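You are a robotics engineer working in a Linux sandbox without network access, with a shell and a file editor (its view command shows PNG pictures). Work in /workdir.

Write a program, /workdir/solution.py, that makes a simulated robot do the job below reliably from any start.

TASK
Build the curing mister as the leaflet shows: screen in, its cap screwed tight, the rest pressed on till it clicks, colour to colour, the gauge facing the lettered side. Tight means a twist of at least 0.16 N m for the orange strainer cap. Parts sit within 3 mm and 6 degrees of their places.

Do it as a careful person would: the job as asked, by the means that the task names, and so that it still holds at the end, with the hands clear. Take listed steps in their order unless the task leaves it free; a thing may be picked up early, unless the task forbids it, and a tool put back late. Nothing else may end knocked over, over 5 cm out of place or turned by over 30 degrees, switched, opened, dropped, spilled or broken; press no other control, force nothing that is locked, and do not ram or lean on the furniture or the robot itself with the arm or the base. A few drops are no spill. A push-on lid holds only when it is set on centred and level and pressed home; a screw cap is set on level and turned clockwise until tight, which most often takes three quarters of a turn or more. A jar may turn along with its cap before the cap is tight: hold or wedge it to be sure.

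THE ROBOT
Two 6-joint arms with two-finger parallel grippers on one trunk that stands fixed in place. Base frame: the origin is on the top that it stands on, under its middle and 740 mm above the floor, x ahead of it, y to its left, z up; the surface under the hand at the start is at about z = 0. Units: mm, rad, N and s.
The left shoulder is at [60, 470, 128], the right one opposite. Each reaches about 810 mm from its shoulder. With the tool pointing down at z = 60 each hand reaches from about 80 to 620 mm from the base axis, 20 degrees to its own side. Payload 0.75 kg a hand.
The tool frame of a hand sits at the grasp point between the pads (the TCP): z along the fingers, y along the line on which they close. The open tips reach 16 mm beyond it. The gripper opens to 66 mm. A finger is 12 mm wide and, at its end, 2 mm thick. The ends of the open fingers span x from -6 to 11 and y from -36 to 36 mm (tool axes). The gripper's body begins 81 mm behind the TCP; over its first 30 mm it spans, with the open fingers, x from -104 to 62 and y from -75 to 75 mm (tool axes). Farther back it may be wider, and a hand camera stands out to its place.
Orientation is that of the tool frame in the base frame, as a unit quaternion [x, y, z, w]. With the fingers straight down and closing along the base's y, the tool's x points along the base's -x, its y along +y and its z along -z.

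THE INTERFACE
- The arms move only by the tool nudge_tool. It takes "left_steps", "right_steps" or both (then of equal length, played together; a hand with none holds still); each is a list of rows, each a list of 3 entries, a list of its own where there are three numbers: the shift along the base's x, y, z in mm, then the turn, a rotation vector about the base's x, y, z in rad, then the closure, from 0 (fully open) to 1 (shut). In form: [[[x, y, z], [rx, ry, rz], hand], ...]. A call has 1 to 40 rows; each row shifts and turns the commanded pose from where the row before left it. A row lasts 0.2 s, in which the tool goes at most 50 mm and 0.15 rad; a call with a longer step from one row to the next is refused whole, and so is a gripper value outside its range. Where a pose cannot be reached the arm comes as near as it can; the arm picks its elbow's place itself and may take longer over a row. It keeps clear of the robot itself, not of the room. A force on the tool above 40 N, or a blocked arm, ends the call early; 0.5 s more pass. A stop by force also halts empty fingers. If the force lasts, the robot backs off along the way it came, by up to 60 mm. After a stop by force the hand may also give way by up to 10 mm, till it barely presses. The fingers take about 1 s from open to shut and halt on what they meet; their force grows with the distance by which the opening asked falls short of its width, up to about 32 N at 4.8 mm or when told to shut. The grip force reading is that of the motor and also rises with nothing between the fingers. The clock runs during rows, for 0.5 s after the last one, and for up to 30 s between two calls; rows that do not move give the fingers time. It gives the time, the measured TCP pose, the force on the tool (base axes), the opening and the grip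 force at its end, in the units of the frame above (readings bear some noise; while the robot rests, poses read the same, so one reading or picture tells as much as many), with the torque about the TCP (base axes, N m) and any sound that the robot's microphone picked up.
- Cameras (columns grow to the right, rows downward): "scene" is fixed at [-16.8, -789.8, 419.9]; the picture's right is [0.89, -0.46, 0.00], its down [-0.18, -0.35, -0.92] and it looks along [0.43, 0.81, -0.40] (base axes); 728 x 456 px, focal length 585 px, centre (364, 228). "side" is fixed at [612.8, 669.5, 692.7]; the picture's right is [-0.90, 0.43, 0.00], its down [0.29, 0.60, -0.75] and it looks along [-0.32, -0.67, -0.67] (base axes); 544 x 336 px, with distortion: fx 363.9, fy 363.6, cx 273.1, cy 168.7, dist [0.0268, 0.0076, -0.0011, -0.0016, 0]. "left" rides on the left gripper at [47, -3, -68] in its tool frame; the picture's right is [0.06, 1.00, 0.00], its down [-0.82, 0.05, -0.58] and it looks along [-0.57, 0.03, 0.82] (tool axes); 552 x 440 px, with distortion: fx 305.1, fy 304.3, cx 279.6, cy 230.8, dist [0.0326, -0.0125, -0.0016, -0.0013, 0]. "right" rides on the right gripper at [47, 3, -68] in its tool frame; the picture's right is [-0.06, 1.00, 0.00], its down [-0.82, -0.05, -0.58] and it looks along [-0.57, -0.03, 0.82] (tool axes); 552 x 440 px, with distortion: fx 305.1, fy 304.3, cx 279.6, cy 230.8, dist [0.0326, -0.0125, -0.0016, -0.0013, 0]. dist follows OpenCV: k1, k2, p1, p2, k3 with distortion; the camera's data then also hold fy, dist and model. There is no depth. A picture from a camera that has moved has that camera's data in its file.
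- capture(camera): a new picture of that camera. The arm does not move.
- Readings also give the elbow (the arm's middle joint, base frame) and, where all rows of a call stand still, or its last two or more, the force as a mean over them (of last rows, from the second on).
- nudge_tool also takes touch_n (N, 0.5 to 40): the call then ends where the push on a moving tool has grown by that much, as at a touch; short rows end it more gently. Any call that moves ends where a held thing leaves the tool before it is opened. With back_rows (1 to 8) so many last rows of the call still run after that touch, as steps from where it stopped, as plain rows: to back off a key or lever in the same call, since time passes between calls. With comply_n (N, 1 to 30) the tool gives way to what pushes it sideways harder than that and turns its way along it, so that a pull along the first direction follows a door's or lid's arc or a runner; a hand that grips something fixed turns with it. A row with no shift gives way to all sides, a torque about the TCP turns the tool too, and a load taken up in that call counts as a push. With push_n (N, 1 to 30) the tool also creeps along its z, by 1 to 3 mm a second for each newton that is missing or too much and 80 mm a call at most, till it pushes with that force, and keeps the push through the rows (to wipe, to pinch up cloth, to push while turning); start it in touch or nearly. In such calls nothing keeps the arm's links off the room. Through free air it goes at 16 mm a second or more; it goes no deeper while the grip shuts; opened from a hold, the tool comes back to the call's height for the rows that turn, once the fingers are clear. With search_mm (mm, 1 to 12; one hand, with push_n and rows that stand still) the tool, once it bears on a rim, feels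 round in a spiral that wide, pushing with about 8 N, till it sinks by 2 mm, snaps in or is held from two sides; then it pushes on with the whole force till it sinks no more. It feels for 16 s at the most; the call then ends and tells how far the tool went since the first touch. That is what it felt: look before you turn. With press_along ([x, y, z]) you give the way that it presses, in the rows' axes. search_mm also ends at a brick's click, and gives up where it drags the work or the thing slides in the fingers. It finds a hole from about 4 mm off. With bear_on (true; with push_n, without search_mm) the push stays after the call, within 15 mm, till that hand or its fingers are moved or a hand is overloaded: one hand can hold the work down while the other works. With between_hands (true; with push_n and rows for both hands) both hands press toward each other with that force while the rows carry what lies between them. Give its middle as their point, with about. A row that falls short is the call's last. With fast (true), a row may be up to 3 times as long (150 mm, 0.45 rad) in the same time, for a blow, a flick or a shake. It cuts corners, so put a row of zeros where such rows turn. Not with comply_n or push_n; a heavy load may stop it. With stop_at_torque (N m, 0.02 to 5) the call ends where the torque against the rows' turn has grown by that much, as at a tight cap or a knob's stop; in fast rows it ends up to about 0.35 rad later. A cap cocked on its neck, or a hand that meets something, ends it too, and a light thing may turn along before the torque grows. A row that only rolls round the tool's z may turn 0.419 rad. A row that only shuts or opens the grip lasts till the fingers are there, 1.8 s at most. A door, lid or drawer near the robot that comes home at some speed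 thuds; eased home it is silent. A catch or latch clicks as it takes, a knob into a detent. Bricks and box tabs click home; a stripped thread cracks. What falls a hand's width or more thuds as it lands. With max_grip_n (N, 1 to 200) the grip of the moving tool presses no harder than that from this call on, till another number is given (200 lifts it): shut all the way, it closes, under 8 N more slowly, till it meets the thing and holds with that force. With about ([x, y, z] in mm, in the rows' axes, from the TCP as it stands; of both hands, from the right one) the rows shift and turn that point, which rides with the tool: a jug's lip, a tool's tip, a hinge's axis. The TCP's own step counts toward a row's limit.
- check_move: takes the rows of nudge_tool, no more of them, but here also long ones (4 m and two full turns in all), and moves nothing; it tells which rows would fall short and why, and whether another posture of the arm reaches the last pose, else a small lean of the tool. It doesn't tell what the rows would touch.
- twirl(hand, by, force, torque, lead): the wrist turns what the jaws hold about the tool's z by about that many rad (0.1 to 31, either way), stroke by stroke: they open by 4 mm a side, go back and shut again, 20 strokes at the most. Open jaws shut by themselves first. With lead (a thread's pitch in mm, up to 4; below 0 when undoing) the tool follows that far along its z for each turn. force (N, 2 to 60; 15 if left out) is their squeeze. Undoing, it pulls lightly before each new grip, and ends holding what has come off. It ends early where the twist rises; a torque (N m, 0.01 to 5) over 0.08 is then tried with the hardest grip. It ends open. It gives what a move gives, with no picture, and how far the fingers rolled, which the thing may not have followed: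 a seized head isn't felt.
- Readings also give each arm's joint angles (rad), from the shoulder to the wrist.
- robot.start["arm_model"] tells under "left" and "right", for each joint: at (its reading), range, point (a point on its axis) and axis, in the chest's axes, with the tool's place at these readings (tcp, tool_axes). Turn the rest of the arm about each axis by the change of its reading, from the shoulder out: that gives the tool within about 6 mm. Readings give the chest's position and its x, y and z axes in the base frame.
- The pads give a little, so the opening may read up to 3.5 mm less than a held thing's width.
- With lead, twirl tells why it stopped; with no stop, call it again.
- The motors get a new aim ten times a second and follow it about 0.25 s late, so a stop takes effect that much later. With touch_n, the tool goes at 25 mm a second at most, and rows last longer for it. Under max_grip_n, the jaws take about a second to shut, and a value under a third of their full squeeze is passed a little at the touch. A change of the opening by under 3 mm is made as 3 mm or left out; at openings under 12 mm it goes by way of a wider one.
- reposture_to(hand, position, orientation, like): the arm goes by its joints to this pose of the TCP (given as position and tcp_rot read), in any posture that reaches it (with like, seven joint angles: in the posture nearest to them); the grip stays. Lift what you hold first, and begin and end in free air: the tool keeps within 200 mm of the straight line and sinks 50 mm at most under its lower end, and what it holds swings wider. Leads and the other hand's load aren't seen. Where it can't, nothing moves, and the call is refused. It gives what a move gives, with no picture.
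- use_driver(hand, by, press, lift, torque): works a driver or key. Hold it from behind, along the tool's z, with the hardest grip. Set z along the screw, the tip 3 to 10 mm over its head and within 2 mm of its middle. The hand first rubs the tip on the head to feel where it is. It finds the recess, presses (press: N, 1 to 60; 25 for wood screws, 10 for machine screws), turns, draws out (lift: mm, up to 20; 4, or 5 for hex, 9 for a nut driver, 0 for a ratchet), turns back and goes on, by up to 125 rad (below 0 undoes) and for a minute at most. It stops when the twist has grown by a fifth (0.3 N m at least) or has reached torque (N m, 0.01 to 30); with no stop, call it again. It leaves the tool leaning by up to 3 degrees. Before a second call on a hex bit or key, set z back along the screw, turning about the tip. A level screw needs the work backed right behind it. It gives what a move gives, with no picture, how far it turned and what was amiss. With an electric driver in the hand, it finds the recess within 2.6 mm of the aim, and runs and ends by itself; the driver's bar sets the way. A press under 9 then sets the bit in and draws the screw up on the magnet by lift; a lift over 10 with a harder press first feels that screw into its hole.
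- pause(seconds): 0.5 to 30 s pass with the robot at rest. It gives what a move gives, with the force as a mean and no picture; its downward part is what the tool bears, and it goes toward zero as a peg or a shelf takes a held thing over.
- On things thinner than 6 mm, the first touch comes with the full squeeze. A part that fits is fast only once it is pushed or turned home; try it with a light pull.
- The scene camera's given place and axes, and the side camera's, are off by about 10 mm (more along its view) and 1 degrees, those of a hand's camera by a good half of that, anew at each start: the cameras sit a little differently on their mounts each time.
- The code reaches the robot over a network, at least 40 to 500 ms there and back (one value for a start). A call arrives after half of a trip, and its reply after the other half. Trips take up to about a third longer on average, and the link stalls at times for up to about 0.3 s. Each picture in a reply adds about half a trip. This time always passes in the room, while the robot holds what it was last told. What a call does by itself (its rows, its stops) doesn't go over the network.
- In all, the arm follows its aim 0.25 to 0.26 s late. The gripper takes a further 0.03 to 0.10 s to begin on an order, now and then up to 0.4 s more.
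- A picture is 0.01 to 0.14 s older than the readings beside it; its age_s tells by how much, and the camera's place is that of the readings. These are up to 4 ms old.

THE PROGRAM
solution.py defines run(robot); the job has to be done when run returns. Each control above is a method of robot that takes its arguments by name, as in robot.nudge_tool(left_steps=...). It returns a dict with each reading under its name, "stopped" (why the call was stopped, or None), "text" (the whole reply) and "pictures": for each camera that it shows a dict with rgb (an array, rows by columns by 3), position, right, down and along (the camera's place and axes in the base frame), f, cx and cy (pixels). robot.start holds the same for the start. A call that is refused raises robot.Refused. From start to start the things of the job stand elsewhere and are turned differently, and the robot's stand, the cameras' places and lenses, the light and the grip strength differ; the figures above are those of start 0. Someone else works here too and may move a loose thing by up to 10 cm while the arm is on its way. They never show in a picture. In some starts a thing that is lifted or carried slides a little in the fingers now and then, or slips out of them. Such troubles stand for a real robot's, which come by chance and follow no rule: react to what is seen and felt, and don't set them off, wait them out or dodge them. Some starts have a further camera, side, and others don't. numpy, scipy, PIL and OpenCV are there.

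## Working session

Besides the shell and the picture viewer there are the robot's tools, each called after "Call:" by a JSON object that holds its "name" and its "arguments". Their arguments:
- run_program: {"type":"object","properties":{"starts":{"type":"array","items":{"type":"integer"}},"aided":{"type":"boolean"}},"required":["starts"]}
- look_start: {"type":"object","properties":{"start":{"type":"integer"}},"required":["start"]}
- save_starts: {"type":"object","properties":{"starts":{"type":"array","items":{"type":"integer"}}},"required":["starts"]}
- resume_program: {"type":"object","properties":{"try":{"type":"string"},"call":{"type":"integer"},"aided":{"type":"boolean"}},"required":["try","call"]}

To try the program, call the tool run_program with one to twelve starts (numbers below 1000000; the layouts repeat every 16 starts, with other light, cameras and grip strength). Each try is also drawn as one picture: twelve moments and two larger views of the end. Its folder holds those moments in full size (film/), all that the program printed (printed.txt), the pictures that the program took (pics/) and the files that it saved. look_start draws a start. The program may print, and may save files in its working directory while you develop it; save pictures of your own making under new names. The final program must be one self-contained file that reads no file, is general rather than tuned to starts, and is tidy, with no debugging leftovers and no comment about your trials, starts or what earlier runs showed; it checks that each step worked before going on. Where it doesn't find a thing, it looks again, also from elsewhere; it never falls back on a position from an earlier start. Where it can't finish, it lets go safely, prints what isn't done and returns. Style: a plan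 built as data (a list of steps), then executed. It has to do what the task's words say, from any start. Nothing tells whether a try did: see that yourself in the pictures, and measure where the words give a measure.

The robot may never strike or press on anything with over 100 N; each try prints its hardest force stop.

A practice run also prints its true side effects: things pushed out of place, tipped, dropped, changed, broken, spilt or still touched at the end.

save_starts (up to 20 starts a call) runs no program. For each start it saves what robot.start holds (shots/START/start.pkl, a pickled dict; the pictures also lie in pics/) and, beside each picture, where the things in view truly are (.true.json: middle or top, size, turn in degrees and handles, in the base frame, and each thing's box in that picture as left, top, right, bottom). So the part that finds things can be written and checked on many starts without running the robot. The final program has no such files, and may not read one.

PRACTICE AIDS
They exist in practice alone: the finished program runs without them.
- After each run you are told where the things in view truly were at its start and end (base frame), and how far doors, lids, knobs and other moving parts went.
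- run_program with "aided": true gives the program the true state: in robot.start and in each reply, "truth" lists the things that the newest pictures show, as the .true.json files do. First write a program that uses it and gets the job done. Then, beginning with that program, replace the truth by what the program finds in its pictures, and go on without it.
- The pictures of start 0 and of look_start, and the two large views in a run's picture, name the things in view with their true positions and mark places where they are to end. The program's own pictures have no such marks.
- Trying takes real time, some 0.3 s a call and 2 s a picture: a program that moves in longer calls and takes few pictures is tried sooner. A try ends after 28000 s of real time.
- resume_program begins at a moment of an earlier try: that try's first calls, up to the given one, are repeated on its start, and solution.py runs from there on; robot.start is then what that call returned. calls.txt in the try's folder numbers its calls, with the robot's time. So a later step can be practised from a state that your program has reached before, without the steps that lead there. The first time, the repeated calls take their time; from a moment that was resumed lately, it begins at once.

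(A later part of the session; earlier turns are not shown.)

```bash
cd /workdir; cat src/35_vision.py src/40_search.py
```

```text
COLOUR_LOW, COLOUR_STEP, COLOUR_CELLS = np.array([-1.1, -1.8, -2.0]), np.array([0.025, 0.025, 0.125]), (104, 104, 30)


def colour_cells(features):
    cells = ((features - COLOUR_LOW.astype(np.float32)) / COLOUR_STEP.astype(np.float32)).astype(np.int32)
    return np.ravel_multi_index(np.moveaxis(cells, -1, 0), COLOUR_CELLS, mode="clip")


def colour_tables():
    """Per colour cell: how common it is, and the evidence for each material. The last cell is 'unseen'."""
    grid = COLOUR_LOW + COLOUR_STEP * (np.indices(COLOUR_CELLS).reshape(3, -1).T + 0.5)
    density = np.zeros((len(grid), len(MATERIALS)))
    for material, weight, mean, (aa, ba, bb, ca, cb, cc) in COLOURS:
        root = np.array([[aa, 0, 0], [ba, bb, 0], [ca, cb, cc]])
        distance = norm((grid - mean) @ np.linalg.inv(root).T) ** 2
        density[:, MATERIALS.index(material)] += weight / (aa * bb * cc) * (1 + distance / 12) ** -7.5
    overall = density[:, 0] + 0.02 * density[:, 1:].sum(1) + 0.01
    evidence = np.clip(np.log(density / overall[:, None] + 1e-9) / 2, -1, 1)
    return np.log(overall), np.vstack([evidence, np.zeros(len(MATERIALS))]).astype(np.float32)


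COMMONNESS, EVIDENCE = colour_tables()
UNSEEN = len(COMMONNESS)


class View:
    """An undistorted hand-camera picture, with the camera's pose and the fingers that block it."""

    def __init__(self, picture):
        self.focal = np.array([picture["f"], picture.get("fy", picture["f"])])
        self.centre = np.array([picture["cx"], picture["cy"]])
        self.size = np.array(picture["rgb"].shape[1::-1])
        matrix = np.array([[self.focal[0], 0, self.centre[0]], [0, self.focal[1], self.centre[1]], [0, 0, 1]])
        maps = cv2.initUndistortRectifyMap(matrix, np.array(picture.get("dist", np.zeros(5)), float), None, matrix,
                                           tuple(self.size.tolist()), cv2.CV_32FC1)
        self.rgb = cv2.remap(picture["rgb"].astype(np.float32), *maps, cv2.INTER_LINEAR, borderMode=cv2.BORDER_REPLICATE)
        left, _, right = np.linalg.svd(np.c_[picture["right"], picture["down"], picture["along"]])
        self.reported = self.camera = frame(left @ right, picture["position"])
        self.blockers = []

    def pixels(self, points):
        """Where points given in the camera's frame appear."""
        return points[..., :2] / np.maximum(points[..., 2:], 1) * self.focal + self.centre

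    def rays(self, pixels):
        return unit(np.concatenate([(pixels - self.centre) / self.focal, np.ones(pixels.shape[:-1] + (1,))], -1))

    def shows(self, pixels, margin=6):
        return ((pixels > margin) & (pixels < self.size - 1 - margin)).all(-1)

    def sample(self, pixels):
        return cv2.remap(self.rgb, pixels.astype(np.float32), None, cv2.INTER_LINEAR, borderMode=cv2.BORDER_REPLICATE)

    def silhouette(self, scene, grow):
        """Mask of the pixels covered by [(shape, pose in the camera's frame)]."""
        mask = np.zeros(self.rgb.shape[:2], np.uint8)
        for shape, pose in scene:
            for corners in shape.convex_pieces:
                points = apply(pose, corners)
                if points[:, 2].max() > 10:
                    pixels = np.clip(self.pixels(points), -9000, 9000).round().astype(np.int32)
                    cv2.fillConvexPoly(mask, cv2.convexHull(pixels), 1)
        return cv2.dilate(mask, np.ones((2 * grow + 1,) * 2, np.uint8)) > 0

    def colours(self, hidden):
        """Each pixel's two log colour ratios, less the picture's cast, and log brightness against its surroundings."""
        rgb = cv2.GaussianBlur(self.rgb, (0, 0), 0.7) + np.float32(10)
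        grey = rgb.mean(2)
        small = np.where(hidden, np.median(grey[~hidden]), grey)[4::8, 4::8].clip(0, 255).astype(np.uint8)
        window = int(np.clip(8 * self.focal[0] / max(self.camera[2, 3], 1), 6, 24)) * 2 + 1
        around = cv2.resize(cv2.medianBlur(small, window).astype(np.float32), grey.shape[::-1])
        features = np.log(np.dstack([rgb[..., 0] / rgb[..., 1], rgb[..., 2] / rgb[..., 1], grey / around]))
        some = features[::11, ::11][~hidden[::11, ::11]]
        casts = np.stack(np.meshgrid(*[np.arange(-7, 8) * 0.02] * 2, [0.0]), -1).reshape(-1, 1, 3)
        fits = COMMONNESS[colour_cells(some - casts)].mean(1) - (norm(casts[:, 0]) / 0.2) ** 2
        return features - casts[fits.argmax(), 0].astype(np.float32)

    @cached_property
    def cells(self):
        hidden = self.silhouette(self.blockers, 3)
        cells = colour_cells(self.colours(hidden))
        cells[hidden] = cells[[0, -1]] = cells[:, [0, -1]] = UNSEEN
        return cells

    def cells_at(self, pixels, cells=None):
        column, row = np.moveaxis(np.clip(pixels + 0.5, 0, self.size - 1).astype(np.int32), -1, 0)
        return (self.cells if cells is None else cells)[row, column]


def agreement(shape, poses, view, cells=None):
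    """For each pose: the seen area of the shape (mm^2) and that area weighted by colour evidence."""
    points, normals, areas, materials = shape.skin
    poses = inv(view.camera) @ poses
    points, normals = apply(poses, points), rotate(poses, normals)
    seen = view.cells_at(view.pixels(points), cells)
    areas = areas * np.maximum(-(points * normals).sum(-1) / norm(points), 0) * (seen != UNSEEN)
    return areas.sum(-1), (areas * EVIDENCE[seen, materials]).sum(-1)


def visible_edges(view, scene):
    """Edge points of scene[0] that part two materials: points, image normals, inner and outer material."""
    shape, pose = scene[0]
    points, ways = shape.outline(inv(pose)[:3, 3])
    placed = apply(pose, points)
    keep = view.shows(view.pixels(placed)) & (placed[:, 2] > 15)
    points, placed, pixels = points[keep], placed[keep], view.pixels(placed[keep])
    normals = unit(view.pixels(placed + 0.1 * rotate(pose, ways[keep])) - pixels)[:, ::-1] * [1, -1]
    rays = view.rays(np.vstack([pixels + normals * offset for offset in (0, -0.4, 0.4, -2, 2)]))
    depth, material, item = (values.reshape(5, -1) for values in cast(scene, rays))
    keep = ((depth[0] > norm(placed) - 0.5) & (material[1] != material[2])
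            & (material[1] == material[3]) & (material[2] == material[4]))
    flip = (item[1] != 0) & (item[2] == 0)
    normals[flip] *= -1
    inner, outer = np.where(flip, material[[2, 1]], material[[1, 2]])
    return points[keep], normals[keep], inner[keep], outer[keep]


def find_edges(view, pixels, normals, inner, reach):
    """Offset along each normal to the likeliest edge, and its weight."""
    offsets = np.arange(-reach - 2.5, reach + 2.51, 0.5)
    line = pixels[:, None] + normals[:, None] * offsets[:, None]
    profile = sum(view.sample(line + side * normals[:, None, ::-1] * [1, -1]) for side in (-1, 0, 1)) / 3
    logs = np.log(profile + 12)
    logs -= 0.7 * logs.mean(2, keepdims=True)
    strength, contrast = norm(profile[:, 7:-3] - profile[:, 3:-7]), norm(logs[:, 7:-3] - logs[:, 3:-7])
    evidence = EVIDENCE[view.cells_at(line), inner[:, None]]
    peaks = np.zeros(strength.shape, bool)
    peaks[:, 1:-1] = (strength[:, 1:-1] >= strength[:, 2:]) & (strength[:, 1:-1] > strength[:, :-2])
    offsets = offsets[5:-5]
    score = (peaks * np.minimum(contrast, 0.3) * np.exp(-0.5 * (offsets / reach) ** 2)
             * np.exp(0.5 * (evidence[:, :-10] - evidence[:, 10:])))
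    rows, best = np.arange(len(pixels)), np.clip(score.argmax(1), 1, len(offsets) - 2)
    before, top, after = (strength[rows, best + step] for step in (-1, 0, 1))
    fine = np.clip(0.5 * (before - after) / (before - 2 * top + after - 1e-9), -1, 1)
    return offsets[best] + 0.5 * fine, (score[rows, best] > 0.04) * np.minimum(top / 20, 1)


def edge_rows(view, points, normals, pivot):
    """How far each edge point moves along its normal (px) per step about the pivot; all in the camera's frame."""
    scaled = normals * view.focal / points[:, 2:]
    rows = np.c_[scaled, -(scaled * points[:, :2]).sum(1) / points[:, 2]]
    return np.c_[rows, np.cross(points - pivot, rows)]


def stiffness(spread, axes=np.eye(4)):
    """Information matrix of a pose from its spreads (3 in mm, 3 in degrees) along the given axes."""
    both = np.kron(np.eye(2), axes[:3, :3])
    return both @ np.diag((np.array(spread) * [1, 1, 1, DEG, DEG, DEG]) ** -2.0) @ both.T


@dataclass
class Fit:
    pose: np.ndarray
    information: np.ndarray
    support: float
    count: int


def fit_edges(shape, pose, views, prior, others=(), reaches=(5, 3, 2), anchor=None):
    """Refines a pose on the edges in the views; prior ties it to the anchor, others may hide it."""
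    anchor = pose if anchor is None else anchor
    for reach in reaches:
        matches = []
        for view in views:
            to_camera = inv(view.camera)
            scene = [(thing, to_camera @ place) for thing, place in [(shape, pose), *others]] + view.blockers
            points, normals, inner, _ = visible_edges(view, scene)
            if len(points):
                pixels = view.pixels(apply(scene[0][1], points))
                offsets, weights = find_edges(view, pixels, normals, inner, reach)
                matches.append((view, points, normals, pixels + normals * offsets[:, None], weights))
        if not matches:
            return Fit(pose, np.zeros((6, 6)), 0.0, 0)
        weights = np.concatenate([match[-1] for match in matches])
        for _ in range(5):
            rows, misses = [], []
            for view, points, normals, found, _ in matches:
                seen = inv(view.camera) @ pose
                placed = apply(seen, points)
                rows.append(edge_rows(view, placed, normals, seen[:3, 3]) @ np.kron(np.eye(2), view.camera[:3, :3].T))
                misses.append(((found - view.pixels(placed)) * normals).sum(1))
            rows, misses = np.vstack(rows), np.concatenate(misses)
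            weighted = rows.T * weights / (1 + (misses / max(0.5, reach / 4)) ** 2)
            pose = moved(pose, np.linalg.solve(weighted @ rows + prior, weighted @ misses + prior @ between(pose, anchor)))
    return Fit(pose, weighted @ rows, np.mean((weights > 0.4) & (abs(misses) < 1)), len(misses))


def finger_edges(view, tool, width):
    """The fingers' outline: points in the tool frame, their pixels and outward image normals."""
    points, ways = finger_outline(width)
    pixels = view.pixels(apply(tool, points))
    return points, pixels, unit(view.pixels(apply(tool, points + 0.1 * ways)) - pixels)[..., ::-1] * [1, -1]


def fit_mount(views, widths, mount):
    """The camera's pose in the tool frame, from the dark fingers' outlines; None if they aren't found."""
    start = inv(mount)
    grid = np.stack(np.meshgrid(np.arange(-18, 19, 2), np.arange(-18, 19, 2), np.arange(-27, 28, 3)), -1).reshape(-1, 3)
    tools, scores = shift(*grid.T) @ start, 0
    for view, width in zip(views, widths):
        _, pixels, normals = finger_edges(view, tools, width)
        inside, outside = (view.sample(pixels + side * normals).mean(2) for side in (-5, 5))
        scores += (np.clip(np.log((outside + 8) / (inside + 8)), 0, 0.7) * (inside < 80) * view.shows(pixels)).sum(1)
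    tool, prior = tools[scores.argmax()], stiffness((4, 4, 7, 0.7, 0.7, 0.7))
    for reach in (9, 6, 4, 3, 2, 2):
        lines = []
        for view, width in zip(views, widths):
            points, pixels, normals = finger_edges(view, tool, width)
            offsets = np.arange(-reach - 1, reach + 1.01, 0.25)
            grey = view.sample(pixels[:, None] + normals[:, None] * offsets[:, None]).mean(2)
            rise = (grey[:, 8:] - grey[:, :-8]) * (grey[:, :-8] < grey.min(1, keepdims=True) * 2 + 40)
            keep = view.shows(pixels, 8) & (rise.max(1) > 10)
            found = pixels + normals * offsets[4:-4][rise.argmax(1), None]
            lines.append((view, points[keep], normals[keep], found[keep]))
        for _ in range(6):
            rows = np.vstack([edge_rows(view, apply(tool, points), normals, tool[:3, 3]) for view, points, normals, _ in lines])
            misses = np.concatenate([((found - view.pixels(apply(tool, points))) * normals).sum(1)
                                     for view, points, normals, found in lines])
            weighted = rows.T / (max(0.4, reach / 5) ** 2 + misses ** 2)
            tool = moved(tool, np.linalg.solve(weighted @ rows + prior, weighted @ misses + prior @ between(tool, start)))
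    return inv(tool) if np.sum(abs(misses) < 0.7) > 70 * len(views) else None
# ---------------------------------------------------------------- finding things in pictures

def resting_poses(part, states):
    """Poses from rows of: middle x, y, z, heading, tilt, roll."""
    x, y, z, yaw, tilt, roll = states.T
    return shift(x, y, z) @ turn(Z, yaw) @ turn(Y, tilt) @ turn(Z, roll) @ shift(z=-part.length / 2)


def colour_patches(view, cells, material, smallest, largest):
    """Pixel lists of the connected patches of a material's colour whose area (mm^2) is plausible."""
    evidence = EVIDENCE[cells, MATERIALS.index(material)]
    mask = cv2.morphologyEx((evidence > 0.3).astype(np.uint8), cv2.MORPH_OPEN, np.ones((3, 3), np.uint8))
    count, labels, stats, centres = cv2.connectedComponentsWithStats(mask)
    falls = -rotate(view.camera, view.rays(centres))[:, 2]
    areas = stats[:, cv2.CC_STAT_AREA] * ((view.camera[2, 3] - 25) / np.maximum(falls, 0.01) / view.focal[0]) ** 2
    return [np.argwhere(labels == label)[:, ::-1] for label in range(1, count)
            if falls[label] > 0.3 and smallest < areas[label] < largest]


def lay_over(view, patch, shape, material, poses):
    """The x and y shifts that put a random point of the material onto a random pixel of the patch."""
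    points, _, _, materials = shape.skin
    points = RANDOM.choice(points[materials == MATERIALS.index(material)], len(poses))
    points = apply(poses, (0.4 * points + 0.6 * points.mean(0))[:, None])[:, 0]
    rays = rotate(view.camera, view.rays(0.7 * RANDOM.choice(patch, len(poses)) + 0.3 * patch.mean(0)))
    eye = view.camera[:3, 3]
    return (eye + rays * ((points[:, 2] - eye[2]) / rays[:, 2])[:, None] - points)[:, :2]


def climb(states, score, jitter, apart, keep=8):
    """Random local search; returns the best few states that differ by more than `apart`."""
    for spread in (1.0, 0.6, 0.35, 0.2, 0.0):
        scores, best = score(states), []
        while len(best) < keep and np.isfinite(scores).any():
            best.append(states[scores.argmax()])
            steps = states - best[-1]
            steps[:, 3:] = wrap(steps[:, 3:])
            scores[(abs(steps) < apart).all(1)] = -np.inf
        states = np.repeat(best, 36, axis=0)
        states = np.vstack([best, states + RANDOM.normal(size=states.shape) * jitter(states) * spread])
        keep = max(3, keep - 1)
    return np.array(best)


def search_block(view, others=lambda pose: ()):
    """The best fit of the block anywhere in the view, or None; others(pose) is what stands on it."""
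    def poses(states):
        return shift(*states.T[:3]) @ turn(Z, states[:, 3])

    seeds = []
    for patch in sorted(colour_patches(view, view.cells, "block", 1500, 1e5), key=len)[-3:]:
        states = np.c_[np.zeros((200, 2)), np.full(200, BLOCK_TOP), RANDOM.uniform(-np.pi, np.pi, 200)]
        states[:, :2] = lay_over(view, patch, BLOCK, "block", poses(states))
        seeds.append(states)
    if not seeds:
        return None
    best = climb(np.vstack(seeds), lambda states: agreement(BLOCK, poses(states), view)[1],
                 lambda states: np.array([14, 14, 0, 0.12]), [25, 25, 1, 0.4], keep=7)
    guesses = [pose @ turn(Z, angle) for pose in poses(best)[:2] for angle in (0, np.pi)]
    return max((fit_edges(BLOCK, guess, [view], stiffness((15, 15, 15, 4, 4, 4)), others(guess), (12, 8, 5, 3, 2, 2))
                for guess in guesses), key=lambda fit: fit.support * np.sqrt(fit.count))


def search_part(part, views, masked, allowed):
    """A few resting poses of the part that match the colours best; `allowed` vets the middle's place."""
    seeds = []
    for view, cells in zip(views, masked):
        for patch in colour_patches(view, cells, part.colour, 50, 4500):
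            tilts = RANDOM.choice(part.rests, 50) * DEG
            lying = abs(np.cos(tilts)) < 0.5
            heights = RANDOM.choice([0, BOARD_TOP], 50) + np.where(lying, part.radius, part.length / 2)
            states = np.c_[np.zeros((50, 2)), heights, RANDOM.uniform(-np.pi, np.pi, 50), tilts,
                           RANDOM.choice([-90, 90], 50) * DEG]
            states[:, :2] = lay_over(view, patch, part.shape, part.colour, resting_poses(part, states))
            seeds.append(states[allowed(states[:, :3])])
    if not sum(map(len, seeds)):
        return []

    def score(states):
        poses = resting_poses(part, states)
        lowest = states[:, 2] - np.where(abs(np.cos(states[:, 4])) < 0.8, part.radius, part.length / 2)
        total = sum(agreement(part.shape, poses, view, cells)[1] for view, cells in zip(views, masked))
        return np.where((lowest > -4) & (lowest < BOARD_TOP + 4) & allowed(states[:, :3]), total, -1e9)

    def jitter(states):
        lying = abs(np.cos(states[:, 4:5])) < 0.8
        return np.where(lying, [4, 4, 2.5, 0.3, 0.06, 0], [4, 4, 2.5, 0.3, 0, 0])

    turn_matters = part.name == "gauge"
    apart = [9, 9, 30, 0.9, 0.7, 1 if turn_matters else 9]
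    return list(resting_poses(part, climb(np.vstack(seeds), score, jitter, apart)))
```

```bash
cd /workdir; cat src/45_calibration.py src/50_arm.py dev/dbg.py dev/exp5.py build.py; head -c 1500 src/30_colours.py
```

```text
# ---------------------------------------------------------------- hand-eye calibration

class Calibration:
    """A Kalman filter over each arm's joint offsets and tool offset, and the block's pose."""

    ARM = {"left": 0, "right": 12}
    BLOCK_AT = 24
    TOOL_OFFSET = np.array([0.0, 0, 0, 0, 0, 0])
    ARM_SPREAD = np.r_[[1.5 * DEG] * 6, [1.5] * 3, [0.3 * DEG] * 3]

    def __init__(self):
        self.state = np.zeros(30)
        self.covariance = np.diag(np.r_[self.ARM_SPREAD, self.ARM_SPREAD, np.ones(6)] ** 2)
        self.block_guess = np.eye(4)

    def _correction(self, hand, state):
        values = state[self.ARM[hand]:][:12]
        return values[:6], moved(np.eye(4), values[6:] + self.TOOL_OFFSET)

    def true_tool(self, hand, reading, state=None):
        """Where the fingers are when the tool's pose reads as given."""
        offsets, tool_offset = self._correction(hand, self.state if state is None else state)
        joints = inverse(SIDES[hand], reading)
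        return forward(SIDES[hand], joints + offsets) @ inv(forward(SIDES[hand], joints)) @ reading @ tool_offset

    def joints_for(self, hand, tool):
        """The joint readings at which the fingers are at the given pose."""
        offsets, tool_offset = self._correction(hand, self.state)
        return inverse(SIDES[hand], tool @ inv(tool_offset)) - offsets

    @property
    def block(self):
        return moved(self.block_guess, self.state[self.BLOCK_AT:])

    def restart_block(self, pose):
        self.block_guess = shift(pose[0, 3], pose[1, 3], BLOCK_TOP) @ turn(Z, heading(pose[:, 0]))
        self.state[self.BLOCK_AT:] = self.covariance[self.BLOCK_AT:] = self.covariance[:, self.BLOCK_AT:] = 0
        self.covariance[self.BLOCK_AT:, self.BLOCK_AT:] = np.diag([30, 30, 0.3, 0.05 * DEG, 0.05 * DEG, 10 * DEG]) ** 2

    def loosen_block(self):
        """Allows for the block having been nudged."""
        self.covariance[self.BLOCK_AT:, self.BLOCK_AT:] += np.diag([1, 1, 0, 0, 0, 0.4 * DEG]) ** 2

    def observe(self, hand, reading, tool, fit):
        """Takes in a fit of the block made with the tool taken to be at `tool`; False if it is implausible."""
        in_tool = inv(tool) @ fit.pose

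        def miss(state):
            return between(moved(self.block_guess, state[self.BLOCK_AT:]), self.true_tool(hand, reading, state) @ in_tool)

        lever = np.eye(6)
        lever[:3, 3:] = np.cross(np.eye(3), fit.pose[:3, 3] - tool[:3, 3]).T
        noise = (1.5 * np.linalg.inv(fit.information + 1e-6 * np.eye(6))
                 + lever @ np.linalg.inv(stiffness((0.4, 0.4, 0.4, 0.15, 0.15, 0.15))) @ lever.T)
        state = self.state
        for _ in range(3):
            now = miss(state)
            slopes = np.array([miss(state + step) - now for step in 1e-5 * np.eye(30)]).T / 1e-5
            surprise = slopes @ (state - self.state) - now
            weight = np.linalg.inv(slopes @ self.covariance @ slopes.T + noise)
            gain = self.covariance @ slopes.T @ weight
            state = self.state + gain @ surprise
        self.surprise = surprise @ weight @ surprise
        if self.surprise > 60:
            return False
        self.state, self.covariance = state, self.covariance - gain @ slopes @ self.covariance
        return True
# ---------------------------------------------------------------- one arm

OPEN_WIDTH = 66.0


class Arm:
    """Moves one arm by its joints, making up for their friction, and takes its camera's pictures."""

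    def __init__(self, robot, hand, calibration):
        self.robot, self.hand, self.side, self.calibration = robot, hand, SIDES[hand], calibration
        self.reply, self.sounds = robot.start, ""
        self.aim = self.joints
        self.friction = np.array([0.18, 1.0, 0.33, 0.12, 0.15, 0.15]) * DEG
        self.slack, self.bias = np.zeros(6), np.zeros(6)
        self.closure = 1 - self.width / OPEN_WIDTH
        self.mount = self.given_mount = inv(self.reading) @ View(robot.start["pictures"][hand]).reported

    @property
    def reading(self):
        return frame(Rotation.from_quat(self.reply[self.hand + "_tcp_rot"]).as_matrix(), self.reply[self.hand + "_position"])

    @property
    def joints(self):
        return inverse(self.side, self.reading)

    @property
    def tool(self):
        return self.calibration.true_tool(self.hand, self.reading)

    @property
    def width(self):
        return self.reply[self.hand + "_width"]

    def joints_for(self, tool):
        return self.calibration.joints_for(self.hand, tool)

    def send(self, aims, **options):
        """Plays joint aims as rows, split where they are too long; False if the motion was cut short."""
        rows, pose = [], forward(self.side, self.aim)
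        for aim in aims:
            step = between(pose, forward(self.side, aim))
            count = int(max(norm(step[:3]) / 40, norm(step[3:]) / 0.12, abs(aim - self.aim).max() / 0.14)) + 1
            for target in forward(self.side, np.linspace(self.aim, aim, count + 1)[1:]):
                step, pose = between(pose, target), target
                rows.append([step[:3].tolist(), step[3:].tolist(), float(np.clip(self.closure, 0, 1))])
            self.aim = aim
        for first in range(0, len(rows), 40):
            self.reply = self.robot.nudge_tool(**{self.hand + "_steps": rows[first:first + 40]}, **options)
            self.sounds += self.reply.get("sound") or ""
            if self.reply["stopped"]:
                self.forget_aim()
                return False
        return True

    def forget_aim(self):
        """After a call that moved the commanded pose by itself."""
        self.aim, self.slack, self.bias = self.joints, np.zeros(6), np.zeros(6)

    def follow(self, path, **options):
        """Goes through the joint readings given, leading each joint by its friction."""
        start, before, aims, slack = self.joints, self.slack, [], self.slack
        for here, there in zip([start, *path], path):
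            slack = np.where(abs(there - here) > 0.03 * DEG, np.sign(there - here) * self.friction, slack)
            aims += [here + self.bias + slack] * bool(abs(slack - before).max() > 0 and abs(there - here).max() > 0.01)
            aims.append(there + self.bias + slack)
            before = slack
        done = self.send(aims + aims[-1:], **options)
        if done:
            lag = self.aim - self.joints
            slid = (abs(self.joints - start) > 0.12 * DEG) & ((len(path) > 1) | ((self.joints - start) * slack > 0))
            self.slack = np.where(slid, slack, np.clip(lag - self.bias, -self.friction, self.friction))
            self.bias = lag - self.slack
        return done

    def straight(self, target, step=8.0, **options):
        start = self.tool
        way = between(start, target)
        count = int(max(norm(way[:3]) / step, norm(way[3:]) / 0.08)) + 1
        return self.follow([self.joints_for(moved(start, way * share)) for share in np.arange(1, count + 1) / count], **options)

    def set_width(self, width, **options):
        self.closure = 1 - width / OPEN_WIDTH
        self.send([self.aim] * 2, **options)

    def look(self):
        view = View(self.robot.capture(camera=self.hand)["pictures"][self.hand])
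        view.hand, view.reading = self.hand, view.reported @ inv(self.given_mount)
        view.blockers = finger_scene(inv(self.mount), self.width)
        self.place_view(view)
        return view

    def place_view(self, view):
        view.tool = self.calibration.true_tool(self.hand, view.reading)
        view.camera = view.tool @ self.mount
import pickle,time
np.set_printoptions(linewidth=200,suppress=True,precision=2)
LOG=[]
class Spy:
    def __init__(s,robot): s.r=robot; s.start=robot.start; s.Refused=robot.Refused; s.last=robot.start; s.tag=''; s.truth={}; s.n=0; s.note(robot.start)
    def note(s,r):
        for t in r.get('truth') or []: s.truth[t['name']]=t
    def __getattr__(s,n):
        def f(**k):
            r=getattr(s.r,n)(**k); s.n+=1; s.note(r)
            if n=='capture': LOG.append(dict(cam=k['camera'],tag=s.tag,n=s.n,pic=r['pictures'][k['camera']],r={a:b for a,b in s.last.items() if a not in('pictures','arm_model','truth')},truth=r.get('truth')))
            elif n!='check_move': s.last=r
            return r
        return f
def save(): pickle.dump(LOG,open('log.pkl','wb'))
def D6(d): return np.r_[d[:3],d[3:]/DEG]
def aimed(target,yaw,lean,roll=0):
    return shift(*target)@turn(Z,yaw*DEG)@turn(Y,np.pi-lean*DEG)@turn(Z,roll*DEG)
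def jgo(a,M):
    q=a.joints_for(M); assert within_limits(q),(a.hand,M[:3,3],q); return a.follow([q])
def bearing(a,p): return heading(np.array(p)-shoulder(a.side))/DEG
def camlook(a,t,dist,off,dyaw=0):
    for k in range(8):
        M=aimed((0,0,0),bearing(a,t)+dyaw,off-35+5*k); C=M@a.mount; M[:3,3]=np.array(t)-C[:3,2]*dist-C[:3,3]
        if within_limits(a.joints_for(M),.03): break
    jgo(a,M); return a.look()
def setup(robot,hands):
    cal=Calibration(); arms={h:Arm(robot,h,cal) for h in SIDES}
    for h,a in arms.items():
        a.mount=fit_mount([View(robot.start['pictures'][h])],[a.width],a.given_mount); jgo(a,aimed((250,-330*a.side,280),0,0))
    first=True
    for h in hands:
        a=arms[h]
        for k,(d,off,dy) in enumerate(((300,35,0),(220,45,40),(220,45,-40),(200,30,0))):
            v=camlook(a,(360,30,38) if first else cal.block[:3,3],d,off,dy); f=search_block(v)
            if first: cal.restart_block(f.pose); first=False
            print('cal',h,round(f.support,2),cal.observe(h,v.reading,v.tool,f),round(cal.surprise,1))
        jgo(a,aimed((250,-330*a.side,280),0,0))
    return cal,arms
def settle(a,M,tol=.8,n=6,verbose=True):
    out=[]
    for i in range(n):
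        e=between(a.tool,M); out.append(e[:3].round(1).tolist())
        if norm(e[:2])<tol and abs(e[2])<2*tol and norm(e[3:])<1*DEG: break
        a.follow([a.joints_for(M)])
    if verbose: print('  settle',out,D6(between(a.tool,M)))
def state(a,msg=''):
    r=a.reply; print(msg,'t',r['time'],'tool',a.tool[:3,3],'F',r[a.hand+'_contact_force'],'T',r[a.hand+'_torque'],'w',a.width,'g',r[a.hand+'_grip_force'],'stop',r['stopped'],{k:v for k,v in r.items() if not k.startswith(('left','right','chest')) and k not in('stopped','time','text','pictures','truth')})
def findpart(a,p,t,views):
    c=np.array(t['centre']); best=search_part(p,views,[v.cells for v in views],lambda m:norm(m-c)<25)
    fs=[fit_edges(p.shape,P,views,stiffness((4,4,2,3,3,15))) for P in best]
    f=max(fs,key=lambda f:f.support*sum(agreement(p.shape,f.pose,v)[1] for v in views)); print('found',p.name,apply(f.pose,np.array([[0,0,p.length/2]])),c,'tilt',tilt_of(f.pose)/DEG,f.support); return f.pose
def inhand(a,p,G,msg=''):
    v=a.look(); f=fit_edges(p.shape,v.tool@G,[v],stiffness((4,1,4,3,10,10),v.tool),reaches=(14,9,5,3,2)); G2=inv(v.tool)@f.pose
    print('  inhand',msg,'sup %.2f n %d'%(f.support,f.count),'change',D6(between(G,G2))); return G2,v
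def run(robot):
    robot=Spy(robot)
    try: body(robot)
    finally: save()
def body(robot):
    parts=make_parts(); cal,arms=setup(robot,['right']); a=arms['right']
    mode=int(round(robot.start['left_position'][0]*10+robot.start['right_joint angles'][1]*1000))
    for name,tn,h,lean,how in (('green knob','green tap knob',21,20,'search'),('yellow knob','yellow tap knob',21,20,'plain'),('red knob','red tap knob',21,20,'joint')):
        p=parts[name]; t=robot.truth[tn]; c=np.array(t['centre']); robot.tag=name; print('=====',name,how)
        a.set_width(66)
        vs=[camlook(a,c,190,40,0),camlook(a,c,170,40,50)]; P=findpart(a,p,t,vs)
        g=apply(P,np.array([[0,0,h]]))[0]; M=aimed(g,bearing(a,g),lean)@shift(-2.5,0,-10)
        a.set_width(48); jgo(a,M@shift(z=-40)); settle(a,M@shift(z=-40),1.5)
        v=a.look(); P2=fit_edges(p.shape,P,[v],stiffness((3,3,1.5,1,1,10))).pose; print('relook',D6(between(P,P2))); M[:3,3]+=(P2-P)[:3,3]; P=P2
        a.straight(M); settle(a,M,1.); a.look(); a.set_width(0); state(a,'gripped'); G=inv(a.tool)@P; G,_=inhand(a,p,G,'grip')
        a.straight(shift(z=70)@a.tool,20); G,_=inhand(a,p,G,'lift'); state(a,'lifted')
        x,y=SPIGOTS[name][:2]
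        def goal(z,off=0):
            s=apply(cal.block,np.array([[x,y,z]]))[0]; A=aimed(s,bearing(a,s),lean)@G; ax=A[:3,2]
            A=moved(A,np.r_[0,0,0,np.cross(ax,[0,0,1])]); A[:3,3]=s+[off,0,0]; return A@inv(G)
        jgo(a,goal(60)); settle(a,goal(35),2)
        G,v=inhand(a,p,G,'over'); f=fit_edges(BLOCK,cal.block,[v],stiffness((3,3,3,1,1,1)),[(p.shape,v.tool@G)],(8,5,3,2)); b0=cal.block
        print('block',f.support,f.count,D6(between(cal.block,f.pose)),cal.observe(a.hand,v.reading,v.tool,f),cal.surprise)
        a.straight(goal(17),5); settle(a,goal(16),.6,8); a.look()
        def rel(msg):
            A=inv(cal.block)@a.tool@G; state(a,msg); print('     rel',A[:3,3]-[x,y,WASHER],'axis',A[:2,2]/DEG)
        rel('before')
        if how=='search':
            a.send([a.aim]*3,push_n=20,search_mm=4,press_along=[0,0,-1]); print(a.reply['text']); rel('searched')
        elif how=='plain':
            for k in range(14):
                a.send([inverse(a.side,shift(z=-4)@forward(a.side,a.aim))]); rel('down%d'%k)
                if 'click' in a.reply['text'] or a.reply['stopped']: print(a.reply['text']); break
        else:
            a.straight(goal(9),2); rel('entered'); base=a.aim.copy()
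            for F in (4,8,12,16,20,25,30,35):
                J=jacobian(a.side,a.joints); a.send([base+J.T@np.array([0,0,-F/1000,0,0,0])/np.array([60,200,150,20,37,20])]*2); rel('F%d'%F)
                if 'click' in a.reply['text'] or a.reply['stopped']: print(a.reply['text']); break
        G,_=inhand(a,p,G,'pressed'); rel('after')
        a.send([inverse(a.side,a.reading)]*2) if how!='search' else None
        a.forget_aim(); rel('relaxed'); a.set_width(45); a.look(); a.straight(a.tool@shift(z=-50),15); v=a.look()
        f=fit_edges(BLOCK,cal.block,[v],stiffness((3,3,3,1,1,1)),[(p.shape,cal.block@shift(x,y,WASHER))],(8,5,3,2)); print('block',f.support,D6(between(cal.block,f.pose)))
        g=fit_edges(p.shape,f.pose@shift(x,y,WASHER+2),[v],stiffness((.3,.3,5,1,1,1)),[(BLOCK,f.pose)],(12,8,5,3,2)); print('seat',g.support,(inv(f.pose)@g.pose)[:3,3]-[x,y,WASHER])
        a.straight(shift(z=60)@a.tool,20)
        jgo(a,aimed((250,-330*a.side,200),0,0))
import sys,glob
code='\n\n'.join(open(f).read() for f in sorted(glob.glob('/workdir/src/*.py')))
open('/workdir/dev/lib.py','w').write(code)
if len(sys.argv)>1:
    extra=''.join('\n\n'+open(f).read() for f in sys.argv[1:] if f!='final')
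    open('/workdir/solution.py','w').write(code+extra)
# ---------------------------------------------------------------- pictures

# The materials' colours as mixtures over log(red / green), log(blue / green) and log(contrast):
# material, share, mean, lower triangle of the covariance's root. "other" is the background.
COLOURS = [
    ("other", 0.500, (0.27, -0.22, -0.01), (0.031, -0.015, 0.030, -0.017, 0.003, 0.120)),
    ("other", 0.250, (-0.05, -0.22, 0.03), (0.029, 0.007, 0.034, 0.002, 0.010, 0.130)),
    ("other", 0.240, (0.04, -0.03, 0.02), (0.030, -0.005, 0.030, 0.000, 0.000, 0.150)),
    ("other", 0.010, (0.10, -0.19, 0.07), (0.051, -0.009, 0.067, -0.059, 0.255, 0.254)),
    ("red", 0.798, (0.83, -0.15, 0.06), (0.158, -0.036, 0.040, -0.086, 0.046, 0.213)),
    ("red", 0.202, (0.99, -0.24, -0.39), (0.096, -0.004, 0.055, -0.025, 0.148, 0.308)),
    ("yellow", 0.412, (0.22, -0.90, 0.30), (0.048, -0.042, 0.133, -0.091, 0.003, 0.260)),
    ("yellow", 0.354, (0.27, -1.15, -0.02), (0.048, -0.030, 0.135, -0.181, -0.022, 0.318)),
    ("yellow", 0.233, (0.10, -0.61, 0.38), (0.073, -0.123, 0.143, 0.042, -0.021, 0.208)),
    ("green", 0.805, (-0.46, -0.44, 0.07), (0.094, 0.064, 0.047, 0.086, 0.075, 0.218)),
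    ("green", 0.182, (-0.41, -0.54, -0.58), (0.117, 0.032, 0.052, -0.018, 0.117, 0.288)),
    ("blue", 1.000, (-0.36, 0.41, 0.04), (0.081, -0.035, 0.037, 0.020, -0.017, 0.257)),
    ("orange", 0.611, (0.52, -0.76, -0.03), (0.057, -0.082, 0.110, -0.123, -0.061, 0.330)),
    ("orange", 0.389, (0.44, -0.61, 0.29), (0.082, -0.068, 0.
```

```bash
cd /workdir; sed -n 120,200p runs/009_start13/printed.txt; echo ------; grep -v "^down\|^     rel" runs/009_start10/printed.txt | head -70; ls runs/009_start13 runs/009_start13/film; grep -n -i "click\|sound" -r runs/009_start1*/*.txt | head
```

```text
     rel [ 0.11  0.44 10.47] axis [-0.01 -0.73]
F8 t 214.8 tool [370.62 -35.19  79.67] F [3.6, 4.9, 19.3] T [0.05, -0.01, -0.02] w 27.3 g 33.3 stop None {}
     rel [ 0.2   0.33 10.47] axis [-0.12 -0.66]
F12 t 216.1 tool [370.53 -35.3   79.65] F [5.6, 11.1, 25.8] T [0.17, -0.39, 0.04] w 27.3 g 32.9 stop None {}
     rel [ 0.14  0.14 10.45] axis [-0.11 -0.56]
F16 t 217.3 tool [361.04 -43.72  56.99] F [-1.4, 2.2, 19.6] T [-0.11, -0.02, -0.05] w 25.3 g 33.0 stop None {}
     rel [ -5.67 -13.29 -12.44] axis [0.72 3.35]
F20 t 218.4 tool [361.04 -43.72  56.99] F [-0.7, 3.2, 23.6] T [-0.32, 0.05, -0.01] w 25.3 g 33.0 stop None {}
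     rel [ -5.67 -13.29 -12.44] axis [0.72 3.35]
F25 t 219.7 tool [361.04 -43.82  56.99] F [-3.9, 0.0, 25.0] T [0.37, -0.56, -0.05] w 25.3 g 32.9 stop None {}
     rel [ -5.63 -13.39 -12.44] axis [0.7  3.36]
F30 t 220.9 tool [361.02 -43.89  57.  ] F [4.8, 11.8, 33.7] T [-0.22, -0.12, 0.05] w 25.3 g 33.3 stop None {}
     rel [ -5.48 -13.49 -12.43] axis [0.42 3.41]
F35 t 222.5 tool [360.83 -43.9   56.9 ] F [3.5, 5.9, 3.2] T [-0.26, 0.11, -0.04] w 25.3 g 33.2 stop stopped in row 2 (right hand): the force on the tool passed its limit at 41 N (the readings are from after the stop); the commanded pose is now the measured one {'stops so far': '1, the hardest at 41 N', 'stopped in row 2 (right hand)': 'the force on the tool passed its limit at 41 N (the readings are from after the stop); the commanded pose is now the measured one'}
     rel [ -5.63 -13.57 -12.53] axis [0.3  3.43]
time: 222.5
left_position: [247.6, 335.8, 292.4]
left_tcp_rot: [0.001, 1.0, -0.011, 0.005]
left_contact_force: [0.6, 0.1, -0.3]
left_torque: [0.03, 0.03, 0.0]
left_width: 66.0
left_grip_force: 0.1
left_joint angles: [0.611, -0.415, 0.0, 1.766, 0.012, 1.77, 0.611]
left_elbow: [5.9, 508.0, 426.9]
right_position: [354.5, -44.3, 54.4]
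right_tcp_rot: [-0.47, 0.869, 0.081, 0.129]
right_contact_force: [3.5, 5.9, 3.2]
right_torque: [-0.26, 0.11, -0.04]
right_width: 25.3
right_grip_force: 33.2
right_joint angles: [0.953, 0.456, 0.0, 1.548, 0.044, 0.834, -0.063]
right_elbow: [167.1, -318.9, 370.9]
right joints allow a turn about the tool's z of: [3.142, -2.967]
chest position: [0.1, -0.2, 127.9]
chest axes: [[1.0, 0.0, 0.0001], [0.0, 1.0, 0.0], [-0.0001, 0.0, 1.0]]
stops so far: 1, the hardest at 41 N
stopped in row 2 (right hand): the force on the tool passed its limit at 41 N (the readings are from after the stop); the commanded pose is now the measured one
  inhand pressed sup 0.48 n 82 change [ -4.98  -0.59  -4.61   1.   -24.5   -2.53]
after t 222.5 tool [360.83 -43.9   56.9 ] F [3.5, 5.9, 3.2] T [-0.26, 0.11, -0.04] w 25.3 g 33.2 stop stopped in row 2 (right hand): the force on the tool passed its limit at 41 N (the readings are from after the stop); the commanded pose is now the measured one {'stops so far': '1, the hardest at 41 N', 'stopped in row 2 (right hand)': 'the force on the tool passed its limit at 41 N (the readings are from after the stop); the commanded pose is now the measured one'}
     rel [ -4.39 -10.53  -6.57] axis [ -5.6  -19.96]
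relaxed t 224.2 tool [360.83 -43.9   56.9 ] F [4.1, 5.7, 0.9] T [-0.37, 0.21, 0.03] w 25.3 g 32.9 stop None {'stops so far': '1, the hardest at 41 N'}
     rel [ -4.39 -10.53  -6.57] axis [ -5.6  -19.96]
block 0.7569444444444444 [ 1.46 -1.1   0.15 -0.02  0.01 -0.02]
seat 0.03125 [-0.02  0.01  0.9 ]
------
cal right 0.92 True 1.6
cal right 0.94 True 3.2
cal right 0.82 True 1.7
cal right 0.86 True 0.5
===== green knob search
found green knob [[ 160.2  -226.82   14.36]] [ 159. -230.   14.] tilt 0.8380062264581561 0.9162303664921466
  settle [[2.6, -1.7, -5.0], [0.1, 1.9, 4.8], [-0.4, -0.5, -3.8], [0.2, -0.1, 3.0]] [ 0.15 -0.1   3.    0.56 -0.3  -0.02]
relook [ 0.43  1.14 -1.07  0.39  0.02 -2.54]
  settle [[-0.0, 1.3, 0.3], [1.4, -1.0, 0.4], [-1.1, -1.0, -3.3], [1.5, 0.5, 2.9], [-2.0, -0.3, -2.4], [2.4, 1.3, 2.9]] [-1.54 -0.75 -2.19 -0.35  0.06  0.18]
gripped t 53.9 tool [ 162.83 -224.93   34.65] F [-0.2, 2.9, -3.7] T [-0.12, -0.03, 0.1] w 27.3 g 33.2 stop None {}
  inhand grip sup 0.71 n 97 change [-0.1  -1.72  0.26 -0.04  3.4  -0.17]
  inhand lift sup 0.81 n 96 change [-0.15 -0.28  0.57  0.46  0.44 -1.84]
lifted t 56.2 tool [ 165.9  -224.68  104.85] F [2.3, 1.4, -10.0] T [0.35, -0.06, 0.01] w 27.3 g 33.2 stop None {}
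  settle [[3.4, -2.4, -9.6], [-0.4, -1.6, -1.9]] [-0.35 -1.55 -1.92  0.17 -0.04  0.09]
  inhand over sup 0.81 n 96 change [-0.06  0.02  0.1  -0.1  -0.36 -0.01]
block 0.8616504854368932 412 [ 0.82  0.8   0.14  0.01 -0.14 -0.02] True 1.3745366648856059
  settle [[-0.4, 0.5, -1.1], [0.2, -0.9, -0.3], [0.0, 1.4, 0.3], [0.8, -1.3, 1.1], [-1.4, 0.8, 0.6], [0.8, -0.8, 0.0], [-0.9, 1.1, -0.5], [0.1, -1.3, -2.1]] [0.62 1.24 1.25 0.08 0.02 0.07]
before t 72.8 tool [ 415.39 -109.22   88.33] F [2.1, 3.1, 4.3] T [-0.19, 0.32, -0.08] w 27.3 g 33.6 stop None {}
time: 79.2
left_position: [247.8, 333.3, 290.9]
left_tcp_rot: [-0.003, 1.0, -0.008, 0.007]
left_contact_force: [2.0, -0.9, 2.3]
left_mean force: [1.07, -0.89, 0.29]
left_torque: [0.18, 0.23, -0.02]
left_width: 65.9
left_grip_force: 0.0
left_joint angles: [0.625, -0.41, 0.0, 1.768, 0.005, 1.765, 0.63]
left_elbow: [7.2, 507.9, 427.1]
right_position: [418.2, -108.1, 70.9]
right_tcp_rot: [-0.394, 0.895, 0.076, 0.197]
right_contact_force: [-6.0, -6.5, -5.9]
right_mean force: [1.6, 3.24, 11.84]
right_torque: [0.31, -0.48, -0.01]
right_width: 26.9
right_grip_force: 32.7
right_joint angles: [0.792, 0.353, 0.0, 1.688, -0.007, 0.677, -0.035]
right_elbow: [171.9, -356.0, 389.0]
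right joints allow a turn about the tool's z of: [2.967, -2.967]
the right tool went since the first touch: [0.3, 0.6, -1.4]
chest position: [-0.0, -0.1, 128.1]
chest axes: [[1.0, 0.0001, 0.0], [-0.0001, 1.0, 0.0], [0.0, 0.0, 1.0]]
heard: snap
stopped in row 3 (right hand): it sank and bears again, or is held from two sides; the commanded pose is now the measured one
searched t 79.2 tool [ 417.92 -106.97   74.07] F [-6.0, -6.5, -5.9] T [0.31, -0.48, -0.01] w 26.9 g 32.7 stop stopped in row 3 (right hand): it sank and bears again, or is held from two sides; the commanded pose is now the measured one {'the right tool went since the first touch': [0.3, 0.6, -1.4], 'heard': 'snap', 'stopped in row 3 (right hand)': 'it sank and bears again, or is held from two sides; the commanded pose is now the measured one'}
  inhand pressed sup 0.65 n 100 change [ 1.25  0.07 -1.05 -0.21  3.84  1.01]
after t 79.2 tool [ 417.92 -106.97   74.07] F [-6.0, -6.5, -5.9] T [0.31, -0.48, -0.01] w 26.9 g 32.7 stop stopped in row 3 (right hand): it sank and bears again, or is held from two sides; the commanded pose is now the measured one {'the right tool went since the first touch': [0.3, 0.6, -1.4], 'heard': 'snap', 'stopped in row 3 (right hand)': 'it sank and bears again, or is held from two sides; the commanded pose is now the measured one'}
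relaxed t 79.2 tool [ 417.92 -106.97   74.07] F [-6.0, -6.5, -5.9] T [0.31, -0.48, -0.01] w 26.9 g 32.7 stop stopped in row 3 (right hand): it sank and bears again, or is held from two sides; the commanded pose is now the measured one {'the right tool went since the first touch': [0.3, 0.6, -1.4], 'heard': 'snap', 'stopped in row 3 (right hand)': 'it sank and bears again, or is held from two sides; the commanded pose is now the measured one'}
block 0.8722891566265061 [ 0.56  0.32 -0.03 -0.03 -0.04 -0.07]
seat 0.8873239436619719 [-0.05  0.14 -1.36]
===== yellow knob plain
found yellow knob [[ 164.98 -117.93   13.23]] [ 165. -120.   14.] tilt 1.559487205045242 0.9473684210526315
  settle [[1.8, -1.3, -3.5], [-0.4, 0.6, 2.7]] [-0.39  0.6   2.71  0.21  0.1  -0.09]
relook [ 0.53  0.68 -1.34  0.44 -0.32 -1.32]
  settle [[-0.1, 1.4, -1.9], [-0.2, -0.2, -1.6]] [-0.19 -0.2  -1.57 -0.24  0.33 -0.19]
gripped t 110.4 tool [ 164.36 -117.27   28.78] F [-0.6, -9.3, 4.4] T [-0.13, 0.07, -0.06] w 27.3 g 32.6 stop None {}
  inhand grip sup 0.64 n 95 change [ 0.03  0.79 -0.3   0.18  4.52 -0.5 ]
  inhand lift sup 0.71 n 99 change [ 0.01 -0.15 -0.15 -0.27 -0.51  1.01]
lifted t 112.9 tool [ 162.85 -114.83   95.76] F [-0.2, 0.3, -9.6] T [0.31, -0.19, 0.03] w 27.3 g 33.2 stop None {}
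  settle [[-2.1, -1.0, -16.4], [0.5, -0.3, -0.3]] [ 0.54 -0.26 -0.3  -0.14 -0.08 -0.13]
  inhand over sup 0.66 n 97 change [-0.25  0.09  0.7   0.21  0.69 -1.1 ]
block 0.8170426065162907 399 [ 0.36 -0.02  0.03 -0.16 -0.03 -0.12] True 1.246097817825192
  settle [[0.1, 1.2, -1.5], [0.8, -0.9, 0.3], [-0.6, 0.3, 0.3], [0.1, 0.9, 0.3], [0.5, -0.8, 0.4], [-0.8, 1.0, 2.0], [1.6, -1.0, -0.2], [-0.7, 0.4, -0.5]] [ 0.72 -0.43  0.68 -0.28 -0.08  0.27]
before t 129.9 tool [406.73 -56.29  83.74] F [11.1, 13.2, -2.2] T [-0.29, 0.06, 0.06] w 27.3 g 33.1 stop None {}
  inhand pressed sup 0.66 n 108 change [ 6.01  0.05 -5.92 -0.2  24.7   1.02]
after t 144.4 tool [413.18 -47.37  78.36] F [4.8, 5.4, 22.4] T [-0.28, 0.29, -0.04] w 27.3 g 33.5 stop None {}
relaxed t 146.1 tool [413.51 -46.89  78.06] F [2.0, 1.3, 0.4] T [0.33, -0.16, -0.02] w 27.3 g 32.6 stop None {}
block 0.8571428571428571 [ 0.38  0.25 -0.06 -0.09  0.02 -0.07]
seat 0.2328767123287671 [0.32 0.32 0.28]
===== red knob joint
found red knob [[ 241.07 -263.03   26.11]] [ 240. -265.   26.] tilt 0.6715304467932292 0.9690721649484536
runs/009_start13:
calls.txt
film
film.png
log.pkl
pics
printed.txt
solution.py

runs/009_start13/film:
00_0s.png
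01_20s.png
02_31s.png
03_47s.png
04_64s.png
05_97s.png
06_108s.png
07_130s.png
08_154s.png
09_182s.png
10_204s.png
11_235s.png
```

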